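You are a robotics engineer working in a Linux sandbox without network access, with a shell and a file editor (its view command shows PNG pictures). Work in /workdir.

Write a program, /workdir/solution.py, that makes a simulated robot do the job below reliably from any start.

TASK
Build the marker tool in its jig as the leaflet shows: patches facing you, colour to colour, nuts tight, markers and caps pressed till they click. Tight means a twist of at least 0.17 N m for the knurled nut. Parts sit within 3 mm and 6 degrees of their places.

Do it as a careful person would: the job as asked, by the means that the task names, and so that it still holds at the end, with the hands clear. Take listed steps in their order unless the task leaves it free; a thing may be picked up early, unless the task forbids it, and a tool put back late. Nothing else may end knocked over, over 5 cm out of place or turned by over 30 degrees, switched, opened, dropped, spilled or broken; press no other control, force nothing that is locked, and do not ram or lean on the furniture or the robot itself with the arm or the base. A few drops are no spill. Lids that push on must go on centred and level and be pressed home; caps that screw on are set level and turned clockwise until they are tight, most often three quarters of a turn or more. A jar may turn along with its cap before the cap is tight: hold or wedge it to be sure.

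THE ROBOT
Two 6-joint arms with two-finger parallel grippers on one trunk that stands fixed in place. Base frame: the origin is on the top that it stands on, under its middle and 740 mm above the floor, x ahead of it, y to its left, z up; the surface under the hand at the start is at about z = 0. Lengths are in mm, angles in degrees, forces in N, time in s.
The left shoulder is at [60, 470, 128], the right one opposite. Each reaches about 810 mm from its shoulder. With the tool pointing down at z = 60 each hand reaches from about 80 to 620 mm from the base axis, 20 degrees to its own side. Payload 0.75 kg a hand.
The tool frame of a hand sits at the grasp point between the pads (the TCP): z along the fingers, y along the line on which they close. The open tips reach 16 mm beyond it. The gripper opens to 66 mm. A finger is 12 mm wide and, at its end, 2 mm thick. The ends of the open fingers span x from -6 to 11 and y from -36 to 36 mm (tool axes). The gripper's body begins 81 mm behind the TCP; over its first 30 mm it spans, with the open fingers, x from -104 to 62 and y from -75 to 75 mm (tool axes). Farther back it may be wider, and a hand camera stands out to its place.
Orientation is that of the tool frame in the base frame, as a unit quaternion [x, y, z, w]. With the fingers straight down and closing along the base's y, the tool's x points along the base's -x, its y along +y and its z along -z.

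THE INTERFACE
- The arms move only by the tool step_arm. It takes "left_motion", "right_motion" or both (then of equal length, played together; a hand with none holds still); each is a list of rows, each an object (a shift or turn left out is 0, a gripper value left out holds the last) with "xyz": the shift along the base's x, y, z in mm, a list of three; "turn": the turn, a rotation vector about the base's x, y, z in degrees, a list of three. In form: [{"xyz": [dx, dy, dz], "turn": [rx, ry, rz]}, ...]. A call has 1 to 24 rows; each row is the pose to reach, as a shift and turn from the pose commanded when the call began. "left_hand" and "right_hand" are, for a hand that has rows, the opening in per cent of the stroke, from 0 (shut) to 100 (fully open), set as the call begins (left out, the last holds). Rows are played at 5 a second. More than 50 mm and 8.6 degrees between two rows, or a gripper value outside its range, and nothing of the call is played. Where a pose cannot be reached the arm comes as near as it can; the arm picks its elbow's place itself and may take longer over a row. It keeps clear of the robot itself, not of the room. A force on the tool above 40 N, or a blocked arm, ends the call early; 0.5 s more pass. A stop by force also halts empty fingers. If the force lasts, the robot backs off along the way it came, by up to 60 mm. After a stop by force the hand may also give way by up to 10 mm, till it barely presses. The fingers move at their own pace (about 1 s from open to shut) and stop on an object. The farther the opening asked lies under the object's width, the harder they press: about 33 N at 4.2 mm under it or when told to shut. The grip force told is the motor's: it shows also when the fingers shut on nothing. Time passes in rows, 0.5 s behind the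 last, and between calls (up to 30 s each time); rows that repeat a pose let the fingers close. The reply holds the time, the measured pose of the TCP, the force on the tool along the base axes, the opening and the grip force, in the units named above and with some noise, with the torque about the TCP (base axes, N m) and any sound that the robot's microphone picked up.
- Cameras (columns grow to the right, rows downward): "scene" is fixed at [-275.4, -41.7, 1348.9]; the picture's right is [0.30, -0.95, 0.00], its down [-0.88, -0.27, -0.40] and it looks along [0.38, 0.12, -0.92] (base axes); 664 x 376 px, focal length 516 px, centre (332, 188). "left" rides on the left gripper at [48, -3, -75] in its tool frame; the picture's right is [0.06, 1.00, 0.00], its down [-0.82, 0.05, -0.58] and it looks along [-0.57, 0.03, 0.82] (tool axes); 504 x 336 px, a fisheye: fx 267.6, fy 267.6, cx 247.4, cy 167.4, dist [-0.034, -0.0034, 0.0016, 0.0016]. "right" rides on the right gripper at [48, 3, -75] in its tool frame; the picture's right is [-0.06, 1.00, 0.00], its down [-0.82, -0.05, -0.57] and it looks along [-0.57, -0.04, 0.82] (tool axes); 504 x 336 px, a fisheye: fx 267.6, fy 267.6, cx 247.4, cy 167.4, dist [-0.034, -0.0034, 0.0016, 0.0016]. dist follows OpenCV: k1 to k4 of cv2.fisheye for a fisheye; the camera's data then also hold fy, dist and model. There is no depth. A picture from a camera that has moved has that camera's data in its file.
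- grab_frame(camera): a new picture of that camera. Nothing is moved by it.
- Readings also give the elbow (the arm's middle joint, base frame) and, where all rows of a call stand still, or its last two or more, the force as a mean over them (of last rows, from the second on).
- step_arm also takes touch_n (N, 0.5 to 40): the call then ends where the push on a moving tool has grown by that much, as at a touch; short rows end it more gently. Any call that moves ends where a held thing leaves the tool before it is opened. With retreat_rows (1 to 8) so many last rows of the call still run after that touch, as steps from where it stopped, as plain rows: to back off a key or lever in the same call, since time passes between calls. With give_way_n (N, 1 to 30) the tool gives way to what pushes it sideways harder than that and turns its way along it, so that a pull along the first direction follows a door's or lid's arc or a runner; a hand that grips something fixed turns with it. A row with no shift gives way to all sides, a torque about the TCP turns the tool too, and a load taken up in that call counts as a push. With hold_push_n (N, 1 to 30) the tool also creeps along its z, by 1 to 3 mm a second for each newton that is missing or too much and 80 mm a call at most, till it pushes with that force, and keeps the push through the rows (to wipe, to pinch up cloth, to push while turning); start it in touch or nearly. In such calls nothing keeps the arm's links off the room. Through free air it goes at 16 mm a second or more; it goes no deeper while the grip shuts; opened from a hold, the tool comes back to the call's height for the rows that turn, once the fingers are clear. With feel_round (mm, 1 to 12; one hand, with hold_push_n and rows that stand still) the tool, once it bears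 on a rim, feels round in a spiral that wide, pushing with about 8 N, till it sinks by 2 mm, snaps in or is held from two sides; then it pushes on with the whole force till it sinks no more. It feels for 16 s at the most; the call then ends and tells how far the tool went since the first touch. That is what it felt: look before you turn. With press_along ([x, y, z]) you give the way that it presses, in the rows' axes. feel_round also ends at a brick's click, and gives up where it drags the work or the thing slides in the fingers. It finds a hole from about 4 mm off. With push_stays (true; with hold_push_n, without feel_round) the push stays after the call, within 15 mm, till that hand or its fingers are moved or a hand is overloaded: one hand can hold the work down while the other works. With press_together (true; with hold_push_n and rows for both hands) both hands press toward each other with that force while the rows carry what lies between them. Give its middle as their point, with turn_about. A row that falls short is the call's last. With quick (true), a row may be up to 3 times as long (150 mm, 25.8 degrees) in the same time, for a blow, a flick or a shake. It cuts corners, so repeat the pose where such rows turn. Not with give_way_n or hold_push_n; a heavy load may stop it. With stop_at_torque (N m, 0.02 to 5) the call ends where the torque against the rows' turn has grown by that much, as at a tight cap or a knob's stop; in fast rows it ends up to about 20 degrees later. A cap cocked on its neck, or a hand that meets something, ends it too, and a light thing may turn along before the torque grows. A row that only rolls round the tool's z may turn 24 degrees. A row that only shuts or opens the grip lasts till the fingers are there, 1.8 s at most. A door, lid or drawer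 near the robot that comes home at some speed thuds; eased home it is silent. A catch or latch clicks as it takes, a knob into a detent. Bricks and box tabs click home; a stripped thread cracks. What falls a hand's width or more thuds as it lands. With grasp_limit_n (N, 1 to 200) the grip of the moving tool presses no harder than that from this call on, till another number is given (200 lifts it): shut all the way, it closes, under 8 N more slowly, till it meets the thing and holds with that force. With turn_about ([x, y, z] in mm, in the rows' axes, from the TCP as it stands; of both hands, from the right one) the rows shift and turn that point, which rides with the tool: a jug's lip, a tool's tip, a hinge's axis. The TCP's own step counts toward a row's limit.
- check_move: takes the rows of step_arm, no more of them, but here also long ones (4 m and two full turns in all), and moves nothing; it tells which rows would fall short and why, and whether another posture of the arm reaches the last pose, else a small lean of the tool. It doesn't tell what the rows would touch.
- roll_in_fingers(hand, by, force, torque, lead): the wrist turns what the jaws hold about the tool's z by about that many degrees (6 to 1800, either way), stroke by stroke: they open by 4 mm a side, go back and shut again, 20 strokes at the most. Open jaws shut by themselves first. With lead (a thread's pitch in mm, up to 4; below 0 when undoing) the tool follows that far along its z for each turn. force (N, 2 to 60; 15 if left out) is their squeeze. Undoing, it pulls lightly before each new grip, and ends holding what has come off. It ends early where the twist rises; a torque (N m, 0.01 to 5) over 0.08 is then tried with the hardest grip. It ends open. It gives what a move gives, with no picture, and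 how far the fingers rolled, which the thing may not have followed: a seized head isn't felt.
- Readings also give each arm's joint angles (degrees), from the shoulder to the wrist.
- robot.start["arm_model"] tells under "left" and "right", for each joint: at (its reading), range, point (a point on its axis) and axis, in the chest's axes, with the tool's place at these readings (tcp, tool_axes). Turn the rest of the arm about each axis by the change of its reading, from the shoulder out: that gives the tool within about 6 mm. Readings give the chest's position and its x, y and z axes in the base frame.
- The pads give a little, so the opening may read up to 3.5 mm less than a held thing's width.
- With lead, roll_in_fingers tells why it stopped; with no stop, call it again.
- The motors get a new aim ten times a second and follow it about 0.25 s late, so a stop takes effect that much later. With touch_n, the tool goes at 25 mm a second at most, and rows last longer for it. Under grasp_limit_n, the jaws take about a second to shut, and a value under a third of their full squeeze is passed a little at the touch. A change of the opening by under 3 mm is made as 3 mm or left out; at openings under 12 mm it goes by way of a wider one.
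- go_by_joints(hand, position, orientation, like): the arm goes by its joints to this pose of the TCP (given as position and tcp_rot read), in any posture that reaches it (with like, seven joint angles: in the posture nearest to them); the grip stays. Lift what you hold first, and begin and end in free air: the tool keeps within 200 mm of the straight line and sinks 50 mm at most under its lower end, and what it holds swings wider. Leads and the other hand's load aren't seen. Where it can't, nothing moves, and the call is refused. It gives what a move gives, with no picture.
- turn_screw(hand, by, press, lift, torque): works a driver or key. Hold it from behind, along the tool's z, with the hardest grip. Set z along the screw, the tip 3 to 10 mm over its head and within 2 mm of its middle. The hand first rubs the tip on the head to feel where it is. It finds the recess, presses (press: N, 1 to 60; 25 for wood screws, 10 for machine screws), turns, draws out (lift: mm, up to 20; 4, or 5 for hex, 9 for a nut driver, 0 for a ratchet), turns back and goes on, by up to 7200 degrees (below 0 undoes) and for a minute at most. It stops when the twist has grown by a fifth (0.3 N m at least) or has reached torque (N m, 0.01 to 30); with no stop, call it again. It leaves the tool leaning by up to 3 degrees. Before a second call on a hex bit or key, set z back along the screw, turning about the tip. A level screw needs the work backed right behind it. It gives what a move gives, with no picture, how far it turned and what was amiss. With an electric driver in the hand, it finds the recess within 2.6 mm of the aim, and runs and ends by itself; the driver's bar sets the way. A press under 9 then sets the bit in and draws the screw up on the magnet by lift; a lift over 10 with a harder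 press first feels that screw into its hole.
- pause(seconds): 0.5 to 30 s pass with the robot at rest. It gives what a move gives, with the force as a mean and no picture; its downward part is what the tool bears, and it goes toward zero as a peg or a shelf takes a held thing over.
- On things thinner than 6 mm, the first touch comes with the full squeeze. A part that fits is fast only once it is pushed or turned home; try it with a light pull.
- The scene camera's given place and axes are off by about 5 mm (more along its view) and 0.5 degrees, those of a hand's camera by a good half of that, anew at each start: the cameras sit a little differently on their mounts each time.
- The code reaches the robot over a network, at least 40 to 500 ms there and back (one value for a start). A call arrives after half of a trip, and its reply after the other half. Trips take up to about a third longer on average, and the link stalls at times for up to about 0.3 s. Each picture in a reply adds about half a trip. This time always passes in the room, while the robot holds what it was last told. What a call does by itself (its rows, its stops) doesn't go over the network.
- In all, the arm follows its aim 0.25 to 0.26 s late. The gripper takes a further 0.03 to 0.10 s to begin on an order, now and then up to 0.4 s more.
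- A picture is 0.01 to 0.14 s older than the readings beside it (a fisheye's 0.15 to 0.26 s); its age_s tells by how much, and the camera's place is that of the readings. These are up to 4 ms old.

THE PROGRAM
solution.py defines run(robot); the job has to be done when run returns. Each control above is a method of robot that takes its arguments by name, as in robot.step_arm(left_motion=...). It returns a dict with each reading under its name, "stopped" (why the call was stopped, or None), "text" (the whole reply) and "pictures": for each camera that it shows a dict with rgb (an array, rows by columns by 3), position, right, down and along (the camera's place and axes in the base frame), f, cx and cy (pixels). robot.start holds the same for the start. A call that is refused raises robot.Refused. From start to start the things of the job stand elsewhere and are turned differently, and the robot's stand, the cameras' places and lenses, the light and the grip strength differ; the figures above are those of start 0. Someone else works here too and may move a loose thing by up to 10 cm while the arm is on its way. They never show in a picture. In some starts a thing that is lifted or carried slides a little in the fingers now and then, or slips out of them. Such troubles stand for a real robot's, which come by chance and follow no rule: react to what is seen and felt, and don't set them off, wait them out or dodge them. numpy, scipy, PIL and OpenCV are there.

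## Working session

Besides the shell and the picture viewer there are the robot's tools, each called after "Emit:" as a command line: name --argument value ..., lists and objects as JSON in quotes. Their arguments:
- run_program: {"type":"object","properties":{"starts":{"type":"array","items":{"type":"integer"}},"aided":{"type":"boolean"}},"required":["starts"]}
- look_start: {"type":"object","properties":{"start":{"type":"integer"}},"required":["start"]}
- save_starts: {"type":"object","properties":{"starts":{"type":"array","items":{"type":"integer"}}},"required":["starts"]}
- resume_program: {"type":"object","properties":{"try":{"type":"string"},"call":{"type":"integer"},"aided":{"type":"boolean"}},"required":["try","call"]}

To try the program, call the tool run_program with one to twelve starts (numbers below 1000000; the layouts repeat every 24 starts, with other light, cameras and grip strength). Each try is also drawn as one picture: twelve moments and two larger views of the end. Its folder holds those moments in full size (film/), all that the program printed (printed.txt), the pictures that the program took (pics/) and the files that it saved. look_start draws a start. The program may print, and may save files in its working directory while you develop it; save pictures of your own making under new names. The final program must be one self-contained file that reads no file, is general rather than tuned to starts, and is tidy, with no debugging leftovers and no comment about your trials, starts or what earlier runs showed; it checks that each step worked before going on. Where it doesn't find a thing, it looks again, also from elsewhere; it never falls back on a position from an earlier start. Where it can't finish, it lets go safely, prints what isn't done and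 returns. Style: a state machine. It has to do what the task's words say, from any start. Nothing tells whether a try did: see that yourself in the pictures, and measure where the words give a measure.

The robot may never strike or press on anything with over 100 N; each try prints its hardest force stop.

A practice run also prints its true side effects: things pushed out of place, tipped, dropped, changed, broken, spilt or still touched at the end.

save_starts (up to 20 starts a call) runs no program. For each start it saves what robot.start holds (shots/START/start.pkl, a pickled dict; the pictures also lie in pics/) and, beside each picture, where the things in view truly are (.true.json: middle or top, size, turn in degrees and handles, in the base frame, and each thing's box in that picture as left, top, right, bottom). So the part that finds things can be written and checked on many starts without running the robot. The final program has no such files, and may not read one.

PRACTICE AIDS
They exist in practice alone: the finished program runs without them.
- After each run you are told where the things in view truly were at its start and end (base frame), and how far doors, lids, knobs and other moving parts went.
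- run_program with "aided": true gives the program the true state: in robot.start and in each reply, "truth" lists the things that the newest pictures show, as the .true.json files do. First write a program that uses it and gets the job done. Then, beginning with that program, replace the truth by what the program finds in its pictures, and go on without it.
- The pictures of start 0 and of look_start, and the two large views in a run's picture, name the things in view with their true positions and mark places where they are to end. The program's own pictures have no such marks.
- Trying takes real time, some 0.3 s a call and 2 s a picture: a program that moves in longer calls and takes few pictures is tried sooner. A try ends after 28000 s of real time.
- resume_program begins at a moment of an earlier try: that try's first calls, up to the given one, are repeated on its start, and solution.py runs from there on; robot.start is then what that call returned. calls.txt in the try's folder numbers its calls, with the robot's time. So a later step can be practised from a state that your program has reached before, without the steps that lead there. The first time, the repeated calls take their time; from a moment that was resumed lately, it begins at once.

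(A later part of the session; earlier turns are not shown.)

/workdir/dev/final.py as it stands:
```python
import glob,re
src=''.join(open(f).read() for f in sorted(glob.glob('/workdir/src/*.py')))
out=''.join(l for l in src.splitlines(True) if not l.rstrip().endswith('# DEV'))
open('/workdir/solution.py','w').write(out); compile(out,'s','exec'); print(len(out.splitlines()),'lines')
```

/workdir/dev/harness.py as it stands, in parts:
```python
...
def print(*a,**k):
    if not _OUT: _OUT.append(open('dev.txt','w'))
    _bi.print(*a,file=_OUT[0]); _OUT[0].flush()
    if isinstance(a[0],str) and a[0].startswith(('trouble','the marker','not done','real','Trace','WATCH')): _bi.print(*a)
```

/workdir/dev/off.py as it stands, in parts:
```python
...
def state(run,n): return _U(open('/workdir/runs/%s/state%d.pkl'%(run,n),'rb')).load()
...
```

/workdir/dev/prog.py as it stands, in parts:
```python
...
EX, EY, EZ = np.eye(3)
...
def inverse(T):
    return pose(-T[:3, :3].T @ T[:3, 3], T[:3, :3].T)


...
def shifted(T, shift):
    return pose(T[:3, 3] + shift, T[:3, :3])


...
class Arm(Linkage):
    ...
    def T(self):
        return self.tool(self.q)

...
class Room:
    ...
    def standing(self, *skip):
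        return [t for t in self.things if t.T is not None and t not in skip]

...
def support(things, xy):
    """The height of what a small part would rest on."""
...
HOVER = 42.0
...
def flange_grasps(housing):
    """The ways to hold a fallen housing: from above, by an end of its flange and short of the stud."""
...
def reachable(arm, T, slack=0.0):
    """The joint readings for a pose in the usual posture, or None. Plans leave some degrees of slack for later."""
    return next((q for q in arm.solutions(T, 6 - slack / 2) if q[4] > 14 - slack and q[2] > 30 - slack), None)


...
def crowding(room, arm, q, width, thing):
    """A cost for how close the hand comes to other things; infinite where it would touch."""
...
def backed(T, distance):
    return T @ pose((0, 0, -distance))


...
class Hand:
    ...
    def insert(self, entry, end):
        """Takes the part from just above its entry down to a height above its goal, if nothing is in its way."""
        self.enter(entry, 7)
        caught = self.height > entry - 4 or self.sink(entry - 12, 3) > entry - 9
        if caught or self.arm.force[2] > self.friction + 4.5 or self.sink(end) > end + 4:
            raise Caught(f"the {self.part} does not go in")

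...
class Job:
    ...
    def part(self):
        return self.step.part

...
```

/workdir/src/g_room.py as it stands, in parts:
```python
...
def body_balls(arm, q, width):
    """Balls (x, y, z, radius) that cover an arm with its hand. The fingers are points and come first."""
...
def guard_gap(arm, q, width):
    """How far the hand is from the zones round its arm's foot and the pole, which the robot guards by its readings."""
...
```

```bash
cd /workdir; cat > /tmp/q1.py <<'EOF'
import sys,re,time; sys.path.insert(0,'/workdir/dev')
from off import *
job=state('071_start305',100); cell=job.cell; room=job.room; part=job.housing; job.step=job.steps[0]
print(part.T)
for cramped in (False,True):
  room.cramped=cramped
  for arm in cell.arms:
    for g in flange_grasps(part):
        tool=part.T@inverse(g.hold)
        qs=[reachable(arm,at) for at in (tool,backed(tool,HOVER),shifted(tool,30*EZ))]
        print(cramped,arm.side,g.point,g.cost,tool[:3,3],tool[:3,2],[None if q is None else q.round() for q in qs][:1],[None if q is None else round(crowding(room,arm,q,35,part),1) for q in qs])
for t in room.standing(): print(t,t.middle)
EOF
python3 /tmp/q1.py; for s in 317 288 292 296 302 328; do echo == $s; grep -v '^  \(pick\|hold\|grip\|align\)' runs/071_start$s/dev.txt | tail -n +4 | cut -c1-130 | tail -25; done
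```

```text
[[  0.06  -0.18   0.98 427.23]
 [ -1.    -0.01   0.06 157.14]
 [ -0.    -0.98  -0.18  32.41]
 [  0.     0.     0.     1.  ]]
False left [ 63.   -11.5   72.35] 0.0 [506.06  95.99  40.15] [-0.18 -0.01 -0.98] [None] [None, None, None]
False left [ 63.   -11.5   72.35] 3.0 [506.26  93.17  40.31] [-0.19  0.25 -0.95] [None] [None, None, None]
False left [ 63.   -11.5   72.35] 3.0 [506.17  99.    41.69] [-0.16 -0.27 -0.95] [array([ 34.,  53.,  43.,  19.,  83., -55.])] [inf, np.float64(5.1), np.float64(4.3)]
False left [ 63.   -11.5   72.35] 0.0 [505.74 101.38  40.16] [-0.18 -0.01 -0.98] [None] [None, None, None]
False left [ 63.   -11.5   72.35] 3.0 [506.21  98.39  41.69] [-0.19  0.25 -0.95] [None] [None, None, None]
False left [ 63.   -11.5   72.35] 3.0 [505.61 104.19  40.33] [-0.16 -0.27 -0.95] [array([ 33.,  52.,  45.,  19.,  82., 124.])] [inf, inf, np.float64(4.7)]
False left [-63.   -11.5   72.35] 0.0 [498.59 221.77  40.41] [-0.18 -0.01 -0.98] [array([ 27.,  42.,  63.,   6.,  83., -62.])] [inf, np.float64(2.7), np.float64(2.5)]
False left [-63.   -11.5   72.35] 3.0 [498.79 218.95  40.57] [-0.19  0.25 -0.95] [array([ 32.,  50.,  49.,  -5.,  97., -57.])] [inf, np.float64(5.1), np.float64(3.7)]
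False left [-63.   -11.5   72.35] 3.0 [498.7  224.78  41.96] [-0.16 -0.27 -0.95] [array([ 22.,  36.,  73.,  20.,  73., -70.])] [inf, np.float64(2.5), np.float64(2.3)]
False left [-63.   -11.5   72.35] 0.0 [498.27 227.16  40.42] [-0.18 -0.01 -0.98] [array([ 27.,  41.,  64.,   6.,  83., 118.])] [inf, np.float64(2.6), np.float64(2.4)]
False left [-63.   -11.5   72.35] 3.0 [498.74 224.17  41.95] [-0.19  0.25 -0.95] [array([ 32.,  49.,  50.,  -6.,  97., 122.])] [inf, np.float64(4.0), np.float64(3.1)]
False left [-63.   -11.5   72.35] 3.0 [498.14 229.97  40.59] [-0.16 -0.27 -0.95] [array([ 22.,  36.,  74.,  20.,  72., 109.])] [inf, np.float64(2.6), np.float64(2.4)]
False right [ 63.   -11.5   72.35] 0.0 [506.06  95.99  40.15] [-0.18 -0.01 -0.98] [None] [None, None, None]
False right [ 63.   -11.5   72.35] 3.0 [506.26  93.17  40.31] [-0.19  0.25 -0.95] [None] [None, None, None]
False right [ 63.   -11.5   72.35] 3.0 [506.17  99.    41.69] [-0.16 -0.27 -0.95] [None] [None, None, None]
False right [ 63.   -11.5   72.35] 0.0 [505.74 101.38  40.16] [-0.18 -0.01 -0.98] [None] [None, None, None]
False right [ 63.   -11.5   72.35] 3.0 [506.21  98.39  41.69] [-0.19  0.25 -0.95] [None] [None, None, None]
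False right [ 63.   -11.5   72.35] 3.0 [505.61 104.19  40.33] [-0.16 -0.27 -0.95] [None] [None, None, None]
False right [-63.   -11.5   72.35] 0.0 [498.59 221.77  40.41] [-0.18 -0.01 -0.98] [None] [None, None, None]
False right [-63.   -11.5   72.35] 3.0 [498.79 218.95  40.57] [-0.19  0.25 -0.95] [None] [None, None, None]
False right [-63.   -11.5   72.35] 3.0 [498.7  224.78  41.96] [-0.16 -0.27 -0.95] [None] [None, None, None]
False right [-63.   -11.5   72.35] 0.0 [498.27 227.16  40.42] [-0.18 -0.01 -0.98] [None] [None, None, None]
False right [-63.   -11.5   72.35] 3.0 [498.74 224.17  41.95] [-0.19  0.25 -0.95] [None] [None, None, None]
False right [-63.   -11.5   72.35] 3.0 [498.14 229.97  40.59] [-0.16 -0.27 -0.95] [None] [None, None, None]
True left [ 63.   -11.5   72.35] 0.0 [506.06  95.99  40.15] [-0.18 -0.01 -0.98] [None] [None, None, None]
True left [ 63.   -11.5   72.35] 3.0 [506.26  93.17  40.31] [-0.19  0.25 -0.95] [None] [None, None, None]
True left [ 63.   -11.5   72.35] 3.0 [506.17  99.    41.69] [-0.16 -0.27 -0.95] [array([ 34.,  53.,  43.,  19.,  83., -55.])] [inf, np.float64(5.1), np.float64(4.3)]
True left [ 63.   -11.5   72.35] 0.0 [505.74 101.38  40.16] [-0.18 -0.01 -0.98] [None] [None, None, None]
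True left [ 63.   -11.5   72.35] 3.0 [506.21  98.39  41.69] [-0.19  0.25 -0.95] [None] [None, None, None]
True left [ 63.   -11.5   72.35] 3.0 [505.61 104.19  40.33] [-0.16 -0.27 -0.95] [array([ 33.,  52.,  45.,  19.,  82., 124.])] [inf, np.float64(5.5), np.float64(4.7)]
True left [-63.   -11.5   72.35] 0.0 [498.59 221.77  40.41] [-0.18 -0.01 -0.98] [array([ 27.,  42.,  63.,   6.,  83., -62.])] [inf, np.float64(2.7), np.float64(2.5)]
True left [-63.   -11.5   72.35] 3.0 [498.79 218.95  40.57] [-0.19  0.25 -0.95] [array([ 32.,  50.,  49.,  -5.,  97., -57.])] [inf, np.float64(5.1), np.float64(3.7)]
True left [-63.   -11.5   72.35] 3.0 [498.7  224.78  41.96] [-0.16 -0.27 -0.95] [array([ 22.,  36.,  73.,  20.,  73., -70.])] [inf, np.float64(2.5), np.float64(2.3)]
True left [-63.   -11.5   72.35] 0.0 [498.27 227.16  40.42] [-0.18 -0.01 -0.98] [array([ 27.,  41.,  64.,   6.,  83., 118.])] [inf, np.float64(2.6), np.float64(2.4)]
True left [-63.   -11.5   72.35] 3.0 [498.74 224.17  41.95] [-0.19  0.25 -0.95] [array([ 32.,  49.,  50.,  -6.,  97., 122.])] [inf, np.float64(4.0), np.float64(3.1)]
True left [-63.   -11.5   72.35] 3.0 [498.14 229.97  40.59] [-0.16 -0.27 -0.95] [array([ 22.,  36.,  74.,  20.,  72., 109.])] [inf, np.float64(2.6), np.float64(2.4)]
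True right [ 63.   -11.5   72.35] 0.0 [506.06  95.99  40.15] [-0.18 -0.01 -0.98] [None] [None, None, None]
True right [ 63.   -11.5   72.35] 3.0 [506.26  93.17  40.31] [-0.19  0.25 -0.95] [None] [None, None, None]
True right [ 63.   -11.5   72.35] 3.0 [506.17  99.    41.69] [-0.16 -0.27 -0.95] [None] [None, None, None]
True right [ 63.   -11.5   72.35] 0.0 [505.74 101.38  40.16] [-0.18 -0.01 -0.98] [None] [None, None, None]
True right [ 63.   -11.5   72.35] 3.0 [506.21  98.39  41.69] [-0.19  0.25 -0.95] [None] [None, None, None]
True right [ 63.   -11.5   72.35] 3.0 [505.61 104.19  40.33] [-0.16 -0.27 -0.95] [None] [None, None, None]
True right [-63.   -11.5   72.35] 0.0 [498.59 221.77  40.41] [-0.18 -0.01 -0.98] [None] [None, None, None]
True right [-63.   -11.5   72.35] 3.0 [498.79 218.95  40.57] [-0.19  0.25 -0.95] [None] [None, None, None]
True right [-63.   -11.5   72.35] 3.0 [498.7  224.78  41.96] [-0.16 -0.27 -0.95] [None] [None, None, None]
True right [-63.   -11.5   72.35] 0.0 [498.27 227.16  40.42] [-0.18 -0.01 -0.98] [None] [None, None, None]
True right [-63.   -11.5   72.35] 3.0 [498.74 224.17  41.95] [-0.19  0.25 -0.95] [None] [None, None, None]
True right [-63.   -11.5   72.35] 3.0 [498.14 229.97  40.59] [-0.16 -0.27 -0.95] [None] [None, None, None]
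pole [  0.   0. 450.]
foot [ 60. 470.  75.]
foot [  60. -470.   75.]
housing [475.32 160.01  23.43]
spring [316.  594.   10.2]
spring [159.13  41.15  14.5 ]
spring [169.  260.   10.2]
orange plunger [191.99 368.9   25.31]
purple plunger [446.82 436.03  26.15]
teal plunger [323.06 312.37  25.95]
plate [367.34 470.58  20.69]
nut [256.77  74.92   7.32]
nut [210.39 -63.47   7.68]
orange marker [392.94 -28.17  68.2 ]
purple marker [393.15 -80.17  67.96]
teal marker [392.72  23.83  68.43]
orange cap [109.41 175.41   7.53]
purple cap [ 392.71 -150.95    6.73]
teal cap [359.13 141.91   8.61]
jig [265.89 216.72  42.25]
other kit [ 448.68 -435.    130.  ]
leaflet [660.59 217.92  94.77]
marker rack [362.82 -28.06  19.02]
plate rack [336.23 471.83  10.22]
== 317
[45 t=67] housing
  inspect spring [228. 121.  25.] [0. 0. 1.] 2 0.65
spring left aside cost 6.1 lean 20 40.4 40.4
  sink -0.3 [ 0.35  0.21 -0.25 -0.04  0.23  0.23] [-0.1 -0.9  6.2]
[68 t=141] spring
housing left  cost 4.8 lean 15 54 54
  drift [-0.23  0.17 -0.86] 0.87
  anchor [ 0.06 -0.02 -0.05] 0.88
  anchor goal [-0.21  0.22 -0.91] 3.09
  drift [-0.14  0.05 -0.7 ] 0.77
  anchor [ 0.05  0.01 -0.04] 0.77
  anchor goal [-0.12  0.08 -0.74] 3.2
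  enter 3 [-1.81  2.23  3.4   1.33  0.87 -0.12] [-1.4  2.2 -1. ]
  sink -3 [ 0.28 -0.25  0.18  0.02 -0.08  0.04] [ 3.4 -1.2  9.7]
  drift [ 0.89 -0.8   0.4 ] 0.76
  drift [ 0.94  1.85 -0.05] 0.66
  check [ 0.37 -0.34 -0.19  0.09  0.14  0.05] 0.66
[93 t=186] housing
not done: spring, spring, spring, teal plunger, purple plunger, orange plunger, plate, nut, nut, teal marker, purple marker, orang
real 265 s cpu 62 s
== 288
trouble: the left arm was stopped: stopped in row 6 (left hand): the held thing left the tool; the commanded pose is now the measu
[108 t=230] housing
  found housing [397.49 271.73  24.09]
[118 t=248] housing
  inspect housing [397.51 271.62  24.03] [ 0.88  0.44 -0.17] 2 0.63
housing left aside cost 20.1 lean 90 35.3 82
  sink -0.3 [ 0.97  0.63 -0.4   0.07 -0.18 -0.02] [-0.2  2.5  5.4]
[141 t=303] housing
  found housing [363.77 135.87  49.7 ]
[150 t=319] housing
housing left  cost 3.8 lean 0 54 54
  drift [ 0.04 -0.04 -0.03] 0.77
  anchor [ 0.01  0.   -0.  ] 0.77
  anchor goal [ 0.04 -0.04 -0.04] 2.64
  drift [0.62 0.65 2.34] 0.49
  anchor [ 0.67 -0.18 -0.59] 0.55
  anchor goal [ 0.46 -0.01  1.75] 3.12
  enter 3 [-1.04  1.8   4.32  1.03  0.83  0.09] [-3.5  4.6 -0.3]
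  sink -3 [-0.22 -0.43 -1.43 -0.17  0.08  0.05] [ 4.1 -8.2  7.2]
  drift [ 0.55 -0.76  0.8 ] 0.79
  drift [0.94 0.48 0.57] 0.64
  check [ 0.22  0.6  -0.19  0.2   0.08  0.08] 0.63
[177 t=367] housing
not done: spring, spring, spring, teal plunger, purple plunger, orange plunger, plate, nut, nut, teal marker, purple marker, orang
real 361 s cpu 86 s
== 292
  drift [-0.05 -0.82  1.88] 0.71
  drift [1.25 0.75 0.14] 0.61
  check [-0.4  -8.28  5.13 -4.07  0.3  -0.  ] 0.62
  drift [-0.08 -0.32  0.62] 0.72
  drift [-0.    0.03 -0.14] 0.62
  drift [-0.2  -0.36  0.97] 0.73
  drift [ 0.91 -0.16  0.55] 0.58
  check [-0.38 -8.55  5.33 -4.01  0.2   0.01] 0.6
trouble: the housing is not seated
[197 t=464] housing
housing left  cost 3.5 lean 0 54 54
  drift [-0.27  0.    0.03] 0.85
  anchor [-0. -0.  0.] 0.85
  anchor goal [-0.27  0.    0.03] 3.16
  drift [ 0.18 -0.25  2.38] 0.54
  anchor [ 0.15 -0.05 -0.05] 0.54
  anchor goal [ 0.17 -0.4   2.33] 3.16
  enter 3 [-0.58  0.5   3.56  0.7   0.36 -0.15] [-1.4  0.9  1.5]
  sink -3 [ 0.68  0.16 -2.17 -0.05 -0.18  0.01] [ 2.2 -5.  12.7]
  drift [-0.38 -0.4   1.25] 0.71
  drift [ 1.    0.76 -0.06] 0.61
  check [0.6  0.86 0.   0.07 0.26 0.09] 0.62
[225 t=512] housing
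not done: spring, spring, spring, teal plunger, purple plunger, orange plunger, plate, nut, nut, teal marker, purple marker, orang
real 433 s cpu 107 s
== 296
trouble: test drop
[111 t=211] housing
  found housing [355.19 184.2   27.92]
[119 t=225] housing
  inspect housing [355.01 183.97  28.1 ] [-0.28  0.96 -0.08] 2 0.67
housing left aside cost 11.1 lean 90 35.3 82
  sink -0.3 [-0.15  0.29  0.02  0.17 -0.24 -0.04] [-2.3  0.1  3.1]
[144 t=276] housing
  found housing [396.4  135.7   50.77]
[152 t=289] housing
housing left  cost 3.9 lean 0 54 54
  drift [-0.36 -0.    0.04] 0.85
  anchor [ 0. -0.  0.] 0.85
  anchor goal [-0.37 -0.    0.04] 3.56
  drift [ 0.05 -0.38  1.04] 0.71
  anchor [-0.2  -0.    0.04] 0.72
  anchor goal [ 0.09 -0.18  1.08] 3.56
  enter 3 [-0.9   1.72  4.83  1.01  0.55 -0.  ] [-4.   5.4  1.1]
  sink -3 [-0.46 -1.77 -0.89 -0.2   0.11  0.07] [ 5.1 -6.9  7.1]
  drift [ 1.15 -1.47  1.1 ] 0.65
  drift [0.53 1.2  0.79] 0.61
  check [-0.58  0.52 -0.08  0.22  0.1   0.09] 0.66
[178 t=333] housing
not done: spring, spring, spring, teal plunger, purple plunger, orange plunger, plate, nut, nut, teal marker, purple marker, orang
real 354 s cpu 84 s
== 302
[45 t=81] housing
housing left  cost 3.5 lean 0 54 54
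trouble: test drop
[58 t=138] housing
  found housing [135.94 163.51  51.09]
[66 t=153] housing
housing left  cost 3.5 lean 0 54 54
  drift [0.54 0.   0.06] 0.84
  anchor [-0. -0.  0.] 0.84
  anchor goal [0.54 0.   0.06] 3.26
  drift [-0.31  1.    3.32] 0.74
  anchor [-0.21 -0.01  0.09] 0.74
  anchor goal [-0.31  1.17  3.41] 3.26
  enter 3 [-0.62  0.72  4.68  0.73  0.45 -0.13] [-2.9  1.7  1.5]
  sink -3 [ 0.06 -0.79 -2.87 -0.22 -0.21  0.  ] [ 1.5 -2.   4.2]
  drift [ 0.33 -0.45  1.19] 0.68
  drift [-0.08  1.16  1.84] 0.52
  check [-0.17 -0.37 -0.83 -0.46 -0.09 -0.3 ] 0.58
[95 t=207] housing
not done: spring, spring, spring, teal plunger, purple plunger, orange plunger, plate, nut, nut, teal marker, purple marker, orang
real 274 s cpu 66 s
== 328
trouble: test drop
[59 t=124] housing
  found housing [349.59 256.75  26.13]
[107 t=238] housing
  inspect housing [349.13 256.47  26.46] [-0.8   0.59 -0.08] 2 0.57
housing left aside cost 14.1 lean 90 35.3 82
  sink -0.3 [ 1.05 -0.19 -1.39 -0.08 -0.14  0.14] [ 1.8 -1.   4.7]
[131 t=307] housing
  found housing [122.3   90.89  48.33]
[140 t=323] housing
housing left  cost 3.6 lean 0 54 54
  drift [0. 0. 0.] 0.0
  anchor [ 0.83  0.52 -0.23] 0.04
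  anchor goal [0. 0. 0.] 3.31
  drift [ 1.24 -0.05  0.77] 0.67
  anchor [ 0.28 -0.01  0.05] 0.67
  anchor goal [ 1.25 -0.32  0.82] 3.35
  enter 3 [-0.67  2.58  2.71  1.21  0.72  0.08] [-2.8  2.7  0.9]
  sink -3 [ 0.59  1.03 -0.1  -0.03 -0.3  -0.16] [ 5.9 -5.9  3.7]
  drift [0.25 1.6  0.38] 0.67
  drift [-0.97  0.06  0.24] 0.61
  check [ 0.5  -0.56 -0.04 -0.02 -0.11 -0.  ] 0.67
[167 t=366] housing
not done: spring, spring, spring, teal plunger, purple plunger, orange plunger, plate, nut, nut, teal marker, purple marker, orang
real 371 s cpu 96 s
```

```bash
cd /workdir; cat > /tmp/q1.py <<'EOF'
import sys,re,time; sys.path.insert(0,'/workdir/dev')
from off import *
job=state('071_start305',100); cell=job.cell; room=job.room; part=job.housing; job.step=job.steps[0]
arm=cell.left
for g in flange_grasps(part):
        tool=part.T@inverse(g.hold)
        q=reachable(arm,tool)
        if q is None: continue
        balls=body_balls(arm,q,35); fingers,floor=balls[:,3]==0,support(room.standing(),balls[:,:2])
        print(g.point,(balls[:,2]-floor).min(),balls[np.argmin(balls[:,2]-floor)],end=' ')
        balls[:, 2] = np.maximum(balls[:, 2], floor + 3)
        gaps=room.gaps(balls,[part]); print(gaps[fingers].min(),gaps[~fingers].min(),(balls[~fingers, 2] - balls[~fingers, 3]).min(),guard_gap(arm,q,35))
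EOF
python3 /tmp/q1.py; cat src/g_room.py; grep -n "def support" -A14 src/*.py
```

```text
[ 63.   -11.5   72.35] 20.64541398612471 [521.78 104.53  20.65   0.  ] 2.936235798759867 -10.882925049597645 90.12982068896497 inf
[ 63.   -11.5   72.35] 20.923075706704925 [521.9  103.47  20.92   0.  ] 3.233119259020043 -11.349075593534565 92.23248368522474 inf
[-63.   -11.5   72.35] 21.10212331470021 [514.95 220.27  21.1    0.  ] 3.050796630262334 -6.016227848286292 102.7823111316533 inf
[-63.   -11.5   72.35] 21.169930638897586 [514.88 221.68  21.17   0.  ] 3.14282081563279 -9.853133166341195 92.00924741200117 inf
[-63.   -11.5   72.35] 20.90808515772122 [514.31 230.31  20.91   0.  ] 3.383314360289921 -4.904708780639339 90.39249186056148 inf
[-63.   -11.5   72.35] 21.099830153678372 [515.01 219.17  21.1    0.  ] 3.0068574538440407 -5.47534161442826 102.80607661860728 inf
[-63.   -11.5   72.35] 20.887838871407915 [514.89 220.61  20.89   0.  ] 2.953604532621634 -8.342070657668557 90.10460963331262 inf
[-63.   -11.5   72.35] 21.185746878301178 [514.43 229.25  21.19   0.  ] 3.458822976742769 -5.3708593245766565 92.49515485682093 inf


# ------------------------------------------------------------- keeping clear

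FINGER_STATIONS = np.array([16, 10, 4, -3, -11, -20, -30, -42, -55, -72])
STRAYS = 43.0  # the height up to which a loose part may be anywhere
FOOT_ZONE, POLE_ZONE = turned_shape((0, 86, 115)), turned_shape((0, 46, 53), (46, 900, 35))


def body_balls(arm, q, width):
    """Balls (x, y, z, radius) that cover an arm with its hand. The fingers are points and come first."""
    T, points, axes = arm.chain(q + arm.fix[:6])
    fingers = finger_points(width, FINGER_STATIONS).reshape(-1, 3)
    hand = np.vstack([np.c_[fingers, np.zeros(len(fingers))], HAND_BALLS])
    hand[:, :3] = place(T, hand[:, :3])
    shoulder, elbow, wrist = points[1:4]
    corner = shoulder + turn(-axes[1] * 11.31) @ (elbow - shoulder) * 0.98
    links = [(*(elbow + t * (wrist - elbow)), 36) for t in np.linspace(0.1, 0.9, 6)]
    links += [(*(p + side * 33 * axes[1]), 24) for p in (corner, elbow) for side in (-1, 1)]
    return np.vstack([hand, links]) + np.r_[arm.fix[12:], 0]


def hull_balls(shape, T):
    return np.c_[place(T, shape.hull), np.zeros(len(shape.hull))]


def guard_gap(arm, q, width):
    """How far the hand is from the zones round its arm's foot and the pole, which the robot guards by its readings."""
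    gap, at = math.inf, arm.nominal(q)[:3, 3]
    for zone, middle, size in ((FOOT_ZONE, arm.shoulder * (1, 1, 0), 300), (POLE_ZONE, np.zeros(3), 230)):
        if norm((at - middle)[:2]) < size:
            balls = body_balls(arm, q - arm.fix[:6], width)
            gap = min(gap, (zone.distance(balls[:, :3] - arm.fix[12:] - middle) - balls[:, 3]).min())
    return gap


def fixed_things():
    """The robot's pole and the arms' feet."""
    foot = turned_shape((0, 22, 112), (22, 150, 66))
    return [Thing("pole", turned_shape((0, 44, 52), (44, 900, 39)), pose()),
            Thing("foot", foot, pose((60, 470, 0))), Thing("foot", foot, pose((60, -470, 0)))]


class Room:
    """What the hands have to keep clear of."""

    def __init__(self):
        self.things = fixed_things()
        self.wall = 595.0
        self.cramped = False  # whether grasps may be planned without a margin
        self.shunned = []  # poses of the tool at which work has failed

    def standing(self, *skip):
        return [t for t in self.things if t.T is not None and t not in skip]

    def gaps(self, balls, skip=()):
        """Each ball's distance from the nearest thing, up to 40 mm."""
        centres, radii = balls[:, :3], balls[:, 3]
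        gaps = np.minimum(self.wall - centres[:, 1] - radii, 40.0)
        things = self.standing(*skip)
        middles, sizes = np.array([t.middle for t in things]), np.array([t.shape.radius for t in things])
        near = np.linalg.norm(centres - middles[:, None], axis=2) < sizes[:, None] + radii + 40
        for thing, which in zip(things, near):
            if which.any():
                gaps[which] = np.minimum(gaps[which], thing.distance(centres[which]) - radii[which])
        return gaps

    def margins(self, arm, q, width):
        """How far an arm and its load are from all things, from the guarded zones, and from where strays may be."""
        balls = body_balls(arm, q, width)
        if arm.load is not None:
            balls = np.vstack([balls, hull_balls(arm.load.shape, arm.tool(q) @ arm.hold)])
        strays = max([STRAYS] + [t.shape.rims[:, 2].max() + 13 for t in self.things if t.T is None])
        lowest = (balls[:, 2] - balls[:, 3]).min()
        return np.array([self.gaps(balls, [arm.load]).min(), guard_gap(arm, q, width), lowest - strays])

    def clearance(self, arm, q, width):
        return self.margins(arm, q, width).min()

    def leg_is_free(self, arm, a, b, width, needs):
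        """Whether the joints can go straight from a to b. needs gives the margins wanted at a point."""
        ends = arm.tool(a)[:3, 3], arm.tool(b)[:3, 3]
        count = math.ceil(max(norm(ends[0] - ends[1]) / 18, np.abs(b - a).max() / 5, 1))
        for i in sorted(range(1, count + 1), key=lambda i: -(i & -i)):
            q = a + (b - a) * i / count
            if np.any(self.margins(arm, q, width) < needs(q)):
                return False
        return True

    def way(self, arm, goal, width, thorough=True):
        """Joint readings that lead to the goal through free air, or None."""
        ends = [(arm.tool(q)[:3, 3], self.margins(arm, q, width)) for q in (arm.q, goal)]
        for most, growth in ((18.0, 0.12), (9.0, 0.04))[:1 + thorough]:
            def needs(q):
                at = arm.tool(q)[:3, 3]
                return np.minimum(most, np.min([room - 2 + growth * norm(at - end) for end, room in ends], axis=0))

            def free(a, b):
                key = a.tobytes() + b.tobytes()
                if key not in known:
                    known[key] = self.leg_is_free(arm, a, b, width, needs)
                return known[key]

            known = {}
            way = plain_way(arm, goal, free)
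            if way is not None:
                return way
        return grown_way(arm.q, goal, free) if thorough else None


def detours(arm, q):
    """Joint readings above and beside q."""
    T = arm.tool(q)
    out = unit((T[:3, 3] - arm.shoulder) * (1, 1, 0))
    steps = ((50, 0), (110, 0), (60, 60), (60, -60), (170, 0), (130, 110), (130, -110), (0, 90))
    found = [arm.solve(shifted(T, up * EZ + away * out), q) for up, away in steps]
    return [new for new in found if new is not None] + [q - (0, lift, 0, 0, 0, 0) for lift in (8, 16) if q[1] > 0]


def plain_way(arm, goal, free):
    """The shortest of the ways over a few likely points whose legs are all free."""
    start = arm.q
    if free(start, goal):
        return [goal]
    firsts = [q for q in detours(arm, start) if free(start, q)]
    lasts = [q for q in detours(arm, goal) if free(q, goal)]
    high = [np.r_[max(q[0], 20), -5, 85, 0, 90, q[5]] for q in (start, goal, (start + goal) / 2)]
    ways = [[q] for q in firsts + lasts + detours(arm, (start + goal) / 2) + high]
    ways += [[a, b] for a in firsts for b in lasts]
    ways += [[a, m, b] for a in firsts[:2] for m in high for b in lasts[:2]]
    length = lambda way: np.abs(np.diff([start, *way, goal], axis=0)[:, :5]).sum() + 15 * len(way)
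    for way in sorted(ways, key=length):
        if all(free(a, b) for a, b in zip([start] + way, way + [goal])):
            return way + [goal]
    return None


def grown_way(start, goal, free):
    """A way found by growing random trees from both ends till they can be joined, or None."""
    random, trees = np.random.default_rng(0), ([[start]], [[goal]])
    low = np.maximum(np.minimum(start, goal) - (30, 40, 40, 30, 30, 30), JOINT_RANGE[:, 0] + 5)
    high = np.minimum(np.maximum(start, goal) + (30, 10, 25, 30, 30, 30), JOINT_RANGE[:, 1] - 5)
    nearest = lambda tree, q: min(tree, key=lambda branch: norm(branch[-1] - q))
    for n in range(500):
        aim = random.uniform(low, high)
        branch = nearest(trees[n % 2], aim)
        new = branch[-1] + unit(aim - branch[-1]) * random.uniform(4, 25)
        if new[4] > 12 and free(branch[-1], new):
            trees[n % 2].append(branch + [new])
            other = nearest(trees[1 - n % 2], new)
            if free(new, other[-1]):
                way = (branch + [new] + other[::-1])[::1 - 2 * (n % 2)]
                short = [0]
                while short[-1] < len(way) - 1:
                    at = short[-1]
                    short.append(next((k for k in range(len(way) - 1, at + 1, -1) if free(way[at], way[k])), at + 1))
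                return [way[k] for k in short[1:]]
    return None
src/h_find.py:248:def support(things, xy):
src/h_find.py-249-    """The height of what a small part would rest on."""
src/h_find.py-250-    points = np.concatenate([xy, np.full(np.shape(xy)[:-1] + (1,), 4.0)], -1)
src/h_find.py-251-    height = np.zeros(points.shape[:-1])
src/h_find.py-252-    for thing in things:
src/h_find.py-253-        if thing.kind in ("jig", "marker rack", "plate rack"):
src/h_find.py-254-            height = np.where(thing.distance(points) < 1, thing.shape.boxes[0, 2, 1], height)
src/h_find.py-255-    return height
src/h_find.py-256-
src/h_find.py-257-
src/h_find.py-258-def raised(thing, others):
src/h_find.py-259-    """A part's pose, lifted where it seems sunk a little into what it rests on."""
src/h_find.py-260-    lowest = min(place(thing.T, thing.shape.rims), key=lambda point: point[2])
src/h_find.py-261-    sunk = support(others, lowest[:2]) - lowest[2]
src/h_find.py-262-    return shifted(thing.T, sunk * EZ) if 1 < sunk < 7 else thing.T
```

```bash
cd /workdir; python3 dev/final.py; python3 /tmp/unused.py solution.py; grep -n "DEV\|_keep\|_STOP\|_tb\|truth\|open(" solution.py; sed -n 1,430p solution.py
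```

```text
2658 lines
"""Builds the marker tool in its jig.

Both hands first look over the bench. Their pictures calibrate the arms and give the places of the jig and the parts.
The left arm then fits the parts in the leaflet's order: housing, springs, plungers, plate, nuts, markers, caps.
A part that it cannot reach or fit as it lies is first set down elsewhere. Each part is measured in the fingers, lined
up with its place by sight, and checked there; one that is not where it should be is looked for and taken again.

The state machine is the class Job, at the end.
"""

import collections
import copy
import itertools
import math

import cv2
import numpy as np
from scipy.optimize import minimize
from scipy.spatial.transform import Rotation

cv2.setNumThreads(1)

# ------------------------------------------------------------------ geometry
# Lengths are in mm and angles in degrees; a pose is a 4 x 4 matrix.

EX, EY, EZ = np.eye(3)


class Trouble(Exception):
    """A step did not work out and may be tried again."""


def unit(v):
    v = np.asarray(v, float)
    return v / (np.linalg.norm(v, axis=-1, keepdims=True) + 1e-12)


def norm(v):
    return float(np.linalg.norm(v))


def wrap(angle, period=360.0):
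    return (angle + period / 2) % period - period / 2


def heading(angle):
    return np.array([math.cos(math.radians(angle)), math.sin(math.radians(angle)), 0.0])


def azimuth(v):
    return math.degrees(math.atan2(v[1], v[0]))


def angle_between(a, b):
    return math.degrees(math.atan2(norm(np.cross(a, b)), float(np.dot(a, b))))


def turn(vector):
    """Rotation matrix of a rotation vector."""
    return cv2.Rodrigues(np.radians(np.asarray(vector, float)))[0]


def turn_of(R):
    """Rotation vector of a rotation matrix."""
    return Rotation.from_matrix(R).as_rotvec(degrees=True)


def turn_onto(a, b):
    """The least rotation that takes direction a to direction b."""
    axis = np.cross(a, b)
    if norm(axis) < 1e-9:
        axis = np.cross(a, EX if abs(a[0]) < 0.9 else EY)
    return turn(unit(axis) * angle_between(a, b))


def pose(p=(0, 0, 0), R=None):
    T = np.eye(4)
    T[:3, 3] = p
    if R is not None:
        T[:3, :3] = R
    return T


def flat_pose(x, y, z=0.0, yaw=0.0):
    return pose((x, y, z), turn(EZ * yaw))


def inverse(T):
    return pose(-T[:3, :3].T @ T[:3, 3], T[:3, :3].T)


def place(T, points):
    return np.asarray(points, float) @ T[:3, :3].T + T[:3, 3]


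def shifted(T, shift):
    return pose(T[:3, 3] + shift, T[:3, :3])


def twisted(T, twist, about=None):
    """T shifted by twist[:3] and turned by twist[3:] about a point."""
    about = T[:3, 3] if about is None else about
    R = turn(twist[3:])
    return pose(about + R @ (T[:3, 3] - about) + twist[:3], R @ T[:3, :3])


def twist_between(A, B):
    return np.r_[B[:3, 3] - A[:3, 3], turn_of(B[:3, :3] @ A[:3, :3].T)]


def yaw_of(T):
    return azimuth(T[:3, 0])


def tool_turn(look, lean=0.0, toward=None):
    """Fingers down with the camera looking along a heading, then leant toward a heading."""
    toward = look if toward is None else toward
    down = np.c_[-heading(look), heading(look + 90), -EZ]
    return turn(-lean * heading(toward + 90)) @ down


# ---------------------------------------------------------------- kinematics

UPPER_ARM = np.array([60.0, 0.0, 300.0])
FOREARM, HAND = 300.0, 200.0
TOOL_AXES = np.array([[0, 0, 1.0], [0, 1, 0], [-1, 0, 0]])
JOINT_RANGE = np.array([[-175, 175], [-104, 70], [18, 178], [-175, 175], [-105, 126], [-175, 175.0]])


def about(axis, angle):
    c, s = math.cos(math.radians(angle)), math.sin(math.radians(angle))
    if axis == 0:
        return np.array([[1, 0, 0], [0, c, -s], [0, s, c]])
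    if axis == 1:
        return np.array([[c, 0, s], [0, 1, 0], [-s, 0, c]])
    return np.array([[c, -s, 0], [s, c, 0], [0, 0, 1]])


class Linkage:
    """An arm's nominal kinematics, and the corrections that make them true.

    The corrections are six joint offsets, a shift and a turn of the camera on
    its mount (tool axes) and a shift of the arm's base.
    """

    def __init__(self, side):
        self.sign = -1.0 if side == "left" else 1.0
        self.shoulder = np.array([60.0, -470.0 * self.sign, 127.8])
        along = np.array([0, 0, 1.0]) @ about(1, 35.0)
        self.mount = pose((48.0, 3.0 * self.sign, -75.0),
                          about(2, 3.5 * self.sign) @ np.c_[EY, np.cross(along, EY), along])
        self.fix = np.zeros(15)

    def chain(self, q):
        """The tool's pose, and a point on each joint's axis with its direction."""
        g = self.sign
        R1 = about(2, g * q[0])
        R2 = R1 @ about(1, q[1])
        R3 = R2 @ about(1, q[2] - 90)
        R4 = R3 @ about(0, g * q[3])
        R5 = R4 @ about(1, q[4])
        R6 = R5 @ about(0, g * q[5])
        elbow = self.shoulder + R2 @ UPPER_ARM
        wrist = elbow + R3[:, 0] * FOREARM
        points = np.array([self.shoulder, self.shoulder, elbow, wrist, wrist, wrist])
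        axes = np.array([g * EZ, R1[:, 1], R1[:, 1], g * R3[:, 0], R4[:, 1], g * R5[:, 0]])
        return pose(wrist + R6[:, 0] * HAND, R6 @ TOOL_AXES), points, axes

    def nominal(self, q):
        return self.chain(q)[0]

    def jacobian(self, q, point):
        """Shift of a point and turn of the tool for a degree of each joint."""
        _, points, axes = self.chain(q)
        return np.vstack([np.radians(np.cross(axes, point - points)).T, axes.T])

    def refine(self, q, T):
        """The joint angles next to q that give the nominal pose T."""
        for _ in range(2):
            now = self.nominal(q)
            J = self.jacobian(q, now[:3, 3])
            q = q + np.linalg.solve(J.T @ J + 1e-3 * np.eye(6), J.T @ twist_between(now, T))
        return q

    def tool(self, q):
        return shifted(self.nominal(q + self.fix[:6]), self.fix[12:])

    def true_mount(self):
        return twisted(self.mount, self.fix[6:12])

    def camera(self, q):
        return self.tool(q) @ self.true_mount()

    def camera_jacobian(self, q):
        """Twist of the camera about its own place for each correction."""
        tool = self.tool(q)
        J = np.zeros((6, 15))
        J[:, :6] = self.jacobian(q + self.fix[:6], (tool @ self.true_mount())[:3, 3] - self.fix[12:])
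        J[:3, 6:9] = J[3:, 9:12] = tool[:3, :3]
        J[:3, 12:] = np.eye(3)
        return J

    def solutions(self, T, margin=3.0):
        """All joint readings within range at which the tool truly has the pose T."""
        g, upper = self.sign, norm(UPPER_ARM)
        w = T[:3, 3] - self.fix[12:] - T[:3, 2] * HAND - self.shoulder
        d, flat = norm(w), math.hypot(w[0], w[1])
        if not 40 < d < upper + FOREARM - 0.5:
            return []
        crook = math.degrees(math.atan2(UPPER_ARM[0], UPPER_ARM[2]))
        rise = math.atan2(w[2], flat) + math.acos((upper ** 2 + d * d - FOREARM ** 2) / (2 * upper * d))
        q2 = 90 - math.degrees(rise) - crook
        q3 = 180 + crook - math.degrees(math.acos((upper ** 2 + FOREARM ** 2 - d * d) / (2 * upper * FOREARM)))
        M = (about(2, azimuth(w)) @ about(1, q2 + q3 - 90)).T @ T[:3, :3] @ TOOL_AXES.T
        q5 = math.degrees(math.acos(min(1.0, max(-1.0, M[0, 0]))))
        q4, q6 = azimuth((-M[2, 0], M[1, 0])), azimuth((M[0, 2], M[0, 1]))
        found = []
        for a, b, c in ((q4, q5, q6), (q4 + 180, -q5, q6 + 180)):
            q = np.array([g * azimuth(w), q2, q3, wrap(g * a), b, wrap(g * c)]) - self.fix[:6]
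            if np.all(q > JOINT_RANGE[:, 0] + margin) and np.all(q < JOINT_RANGE[:, 1] - margin):
                found.append(q)
        return found

    def solve(self, T, near, margin=1.0):
        found = self.solutions(T, margin)
        return min(found, key=lambda q: norm(q - near)) if found else None


# -------------------------------------------------------------------- motion

# How far each joint trails its aim: an offset, its sag for 100 mm of its load's lever, its friction, and
# the friction's growth with that lever. The values are refined as the arm moves.
LAG = np.array([[0, 0, 0.17, 0], [0.1, -0.36, 0.22, 0.21], [0.1, -0.18, 0.2, 0.09],
                [0, 0, 0.12, 0], [-0.05, -0.15, 0.22, 0], [0, 0, 0.2, 0]])
LAG_SPREAD = np.array([[0.1, 0, 0.08, 0], [0.15, 0.15, 0.1, 0.08], [0.15, 0.07, 0.1, 0.04],
                       [0.1, 0.2, 0.07, 0], [0.1, 0.2, 0.08, 0.1], [0.1, 0, 0.08, 0]])
GIVE = np.array([0.3, 0.3, 0.13, 0.3, 0.15, 3.5])  # degrees for each N m
BEARING = 13.0  # N upward, more than the joints' friction feigns
SCATTER = 0.08  # degrees by which a joint that is driven is apt to miss


def least_step(J, miss):
    """The joint step that best takes away a miss. It drives few joints, since each that is driven scatters."""
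    options = []
    for driven in itertools.product((0, 1), repeat=6):
        A = J * driven
        step = np.linalg.solve(A.T @ A + 1e-4 * np.eye(6), A.T @ miss)
        options.append((norm(miss - A @ step) ** 2 + norm(SCATTER * A) ** 2, step))
    return min(options, key=lambda option: option[0])[1]


class Arm(Linkage):
    """Moves one arm in true coordinates, making up for its joints' friction."""

    def __init__(self, cell, side):
        super().__init__(side)
        self.cell, self.side = cell, side
        self.lag_model, self.lag_doubt = LAG.copy(), np.array([np.diag(spread ** 2) for spread in LAG_SPREAD])
        self.way = np.zeros(6)
        self.reading_bias, self.cast = [], np.zeros(2, np.float32)
        self.q = self.width = self.force = self.torque = self.read = None
        self.take(cell.robot.start)
        self.aim = self.aim_q = self.astray = None
        self.forget_aim()
        self.opening, self.load, self.hold = 100.0, None, None

    def take(self, reply):
        get = lambda name: reply[f"{self.side}_{name}"]
        self.read = pose(get("position"), Rotation.from_quat(get("tcp_rot")).as_matrix())
        self.q = self.refine(np.delete(np.array(get("joint angles"), float), 2), self.read)
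        self.width = get("width")
        self.force = np.array(reply.get(f"{self.side}_mean force", get("force")))
        self.torque = np.array(get("ft_torque"))

    @property
    def T(self):
        return self.tool(self.q)

    def forget_aim(self):
        """After a stop or a push the robot aims somewhere near the pose that it measures."""
        self.aim, self.aim_q, self.astray = self.read, self.q.copy(), True

    def renew_aim(self):
        """Gives the robot a known aim again, where the arm stands in free air."""
        q = self.q + self.lag(self.q, 0)
        T = self.nominal(q)
        try:
            reply = self.cell.call("go_by_joints", hand=self.side, position=T[:3, 3].tolist(),
                                   orientation=Rotation.from_matrix(T[:3, :3]).as_quat().tolist(),
                                   like=np.insert(q, 2, 0).tolist())
        except self.cell.robot.Refused:
            return
        if reply["stopped"]:
            self.forget_aim()
        else:
            self.aim, self.aim_q, self.astray = T, q, False

    def rows(self, poses):
        twists = [twist_between(self.aim, T) for T in poses]
        return [{"xyz": t[:3].tolist(), "turn": t[3:].tolist()} for t in twists]

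    def play(self, aims, width=None, **options):
        """Commands joint aims as they are, row by row. Returns the last reply."""
        if width is not None:
            self.opening = float(np.clip(width / 0.66, 0, 100))
            options[f"{self.side}_hand"] = self.opening
        reply = None
        for first in range(0, len(aims), 24):
            part = aims[first:first + 24]
            poses = [self.nominal(q) for q in part]
            reply = self.cell.call("step_arm", **{f"{self.side}_motion": self.rows(poses)}, **options)
            if reply["stopped"] or "out of reach" in reply["text"]:
                self.forget_aim()
                reply["stopped"] = reply["stopped"] or "out of reach"
                break
            self.aim, self.aim_q = poses[-1], part[-1]
        return reply

    def subdivide(self, aims, speed):
        """Joint aims with rows put in so that no step is longer than speed allows."""
        out, last = [], self.aim_q
        for q in aims:
            fine = [self.nominal(last + (q - last) * t) for t in np.linspace(0, 1, 5)]
            steps = [twist_between(a, b) for a, b in zip(fine, fine[1:])]
            need = 4 * max(max(norm(s[:3]) / speed, norm(s[3:]) / 7.6) for s in steps)
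            count = max(1, math.ceil(max(need, np.abs(q - last).max() / 12)))
            out += [last + (q - last) * (i + 1) / count for i in range(count)]
            last = q
        return out

    def lag_terms(self, q, way):
        T, points, axes = self.chain(q)
        masses = ((points[2], 0.2 * (np.arange(6) < 2)), (points[3], 0.2), (points[3] + 100 * T[:3, 2], 0.6))
        lever = sum(share * (np.cross(EZ, at - points) * axes).sum(1) for at, share in masses) / 100
        return np.c_[np.ones(6), lever, way * np.ones(6), way * np.abs(lever)]

    def lag(self, q, way):
        """How far the aims lie from joints that turn up (1) or down (-1), or rest free of friction (0)."""
        return (self.lag_terms(q, way) * self.lag_model).sum(1)

    def lead(self, path):
        """The aims that bring the joints along a path in spite of their friction."""
        aims, last = [], self.q
        for q in path:
            moving = np.abs(q - last) > 0.04
            self.way = np.where(moving, np.sign(q - last), self.way)
            last = np.where(moving, q, last)
            aims.append(last + self.lag(q, self.way * moving))
        return aims

    def follow(self, path, speed=42.0, rest=1, free=True):
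        """Goes through joint readings. In free air it learns how far the joints trail."""
        before = self.q if len(path) < 2 else path[-2]
        aims = self.subdivide(self.lead(path), speed)
        reply = self.play(aims + aims[-1:] * rest)
        if not free:
            return
        if reply["stopped"]:
            raise Trouble(f"the {self.side} arm was stopped: {reply['stopped']}")
        if rest and norm(self.miss(self.tool(path[-1]))) > 30:
            self.forget_aim()
            raise Trouble(f"the {self.side} arm did not get where it was sent")
        if self.astray:
            self.renew_aim()
        elif rest:
            self.learn(np.abs(path[-1] - before) > 0.08)

    def learn(self, driven):
        """Takes note of how far the joints that were driven now trail."""
        terms, surprise = self.lag_terms(self.q, self.way), self.aim_q - self.q - self.lag(self.q, self.way)
        for j in np.flatnonzero(driven):
            doubt = self.lag_doubt[j]
            doubt[0, 0] += 0.04 ** 2 + 0.1 * min(max(abs(surprise[j]) - 0.3, 0), 0.5) ** 2
            gain = doubt @ terms[j] / (terms[j] @ doubt @ terms[j] + 0.15 ** 2)
            self.lag_model[j] += gain * np.clip(surprise[j], -0.8, 0.8)
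            doubt -= np.outer(gain, terms[j] @ doubt)

    def line(self, T, start=None, step=20.0):
        """Joint readings along the straight line to T, or None where there are none."""
        q = self.q if start is None else start
        first = self.tool(q)
        twist = twist_between(first, T)
        count = max(1, math.ceil(max(norm(twist[:3]) / step, norm(twist[3:]) / 6)))
        path = []
        for i in range(count):
            new = self.solve(twisted(first, twist * (i + 1) / count), q)
            if new is None or np.abs(new - q).max() > 45:
                return None
            path.append(new)
            q = new
        return path

    def move(self, T, speed=30.0, **options):
        path = self.line(T, step=0.8 * speed)
        if path is None:
            raise Trouble(f"the {self.side} arm has no straight way")
        self.follow(path, speed + 14, **options)

    def miss(self, T, point=(0, 0, 0)):
        """How far a point of the tool is from where it would be with the tool at T."""
        return place(T, point) - place(self.T, point)

    def settle(self, T, point=(0, 0, 0), side=0.5, height=1.0, tries=6, yaw=1.5):
        """Corrects the pose until the tool's point is within the given bounds, or rises off what it bears on."""
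        bounds = np.array([side, side, height, 1.2, 1.2, yaw])
        for _ in range(tries):
            if self.force[2] > BEARING:
                T = shifted(T, (height + 0.3 - self.miss(T, point)[2]) * EZ)
            miss = np.r_[self.miss(T, point), twist_between(self.T, T)[3:]] / bounds
            if max(norm(miss[:2]), *np.abs(miss[2:])) < 1:
                return
            self.follow([self.q + least_step(self.jacobian(self.q, place(self.read, point)) / bounds[:, None], miss)])

    def swing(self, point, rise):
        """The joint step that raises a point of the tool by the shoulder alone."""
        return rise / self.jacobian(self.q, place(self.read, point))[2, 1] * (np.arange(6) == 1)

    def bend(self, force, point):
        """How far the joints' aims have to lie beyond a touch for the tool to press with a force at a point."""
        return GIVE * (np.degrees(self.jacobian(self.q, point)[:3]).T @ force) / 1000

    def grip(self, width, rows=1, **options):
        """Works the fingers with the joints aimed at the middle of their friction, where they don't creep."""
        self.play([self.q + self.lag(self.q, 0)] * rows, width, **options)


# ------------------------------------------------------------------ pictures

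class View:
    """A picture of a hand's fisheye camera, with the camera's true pose."""
```

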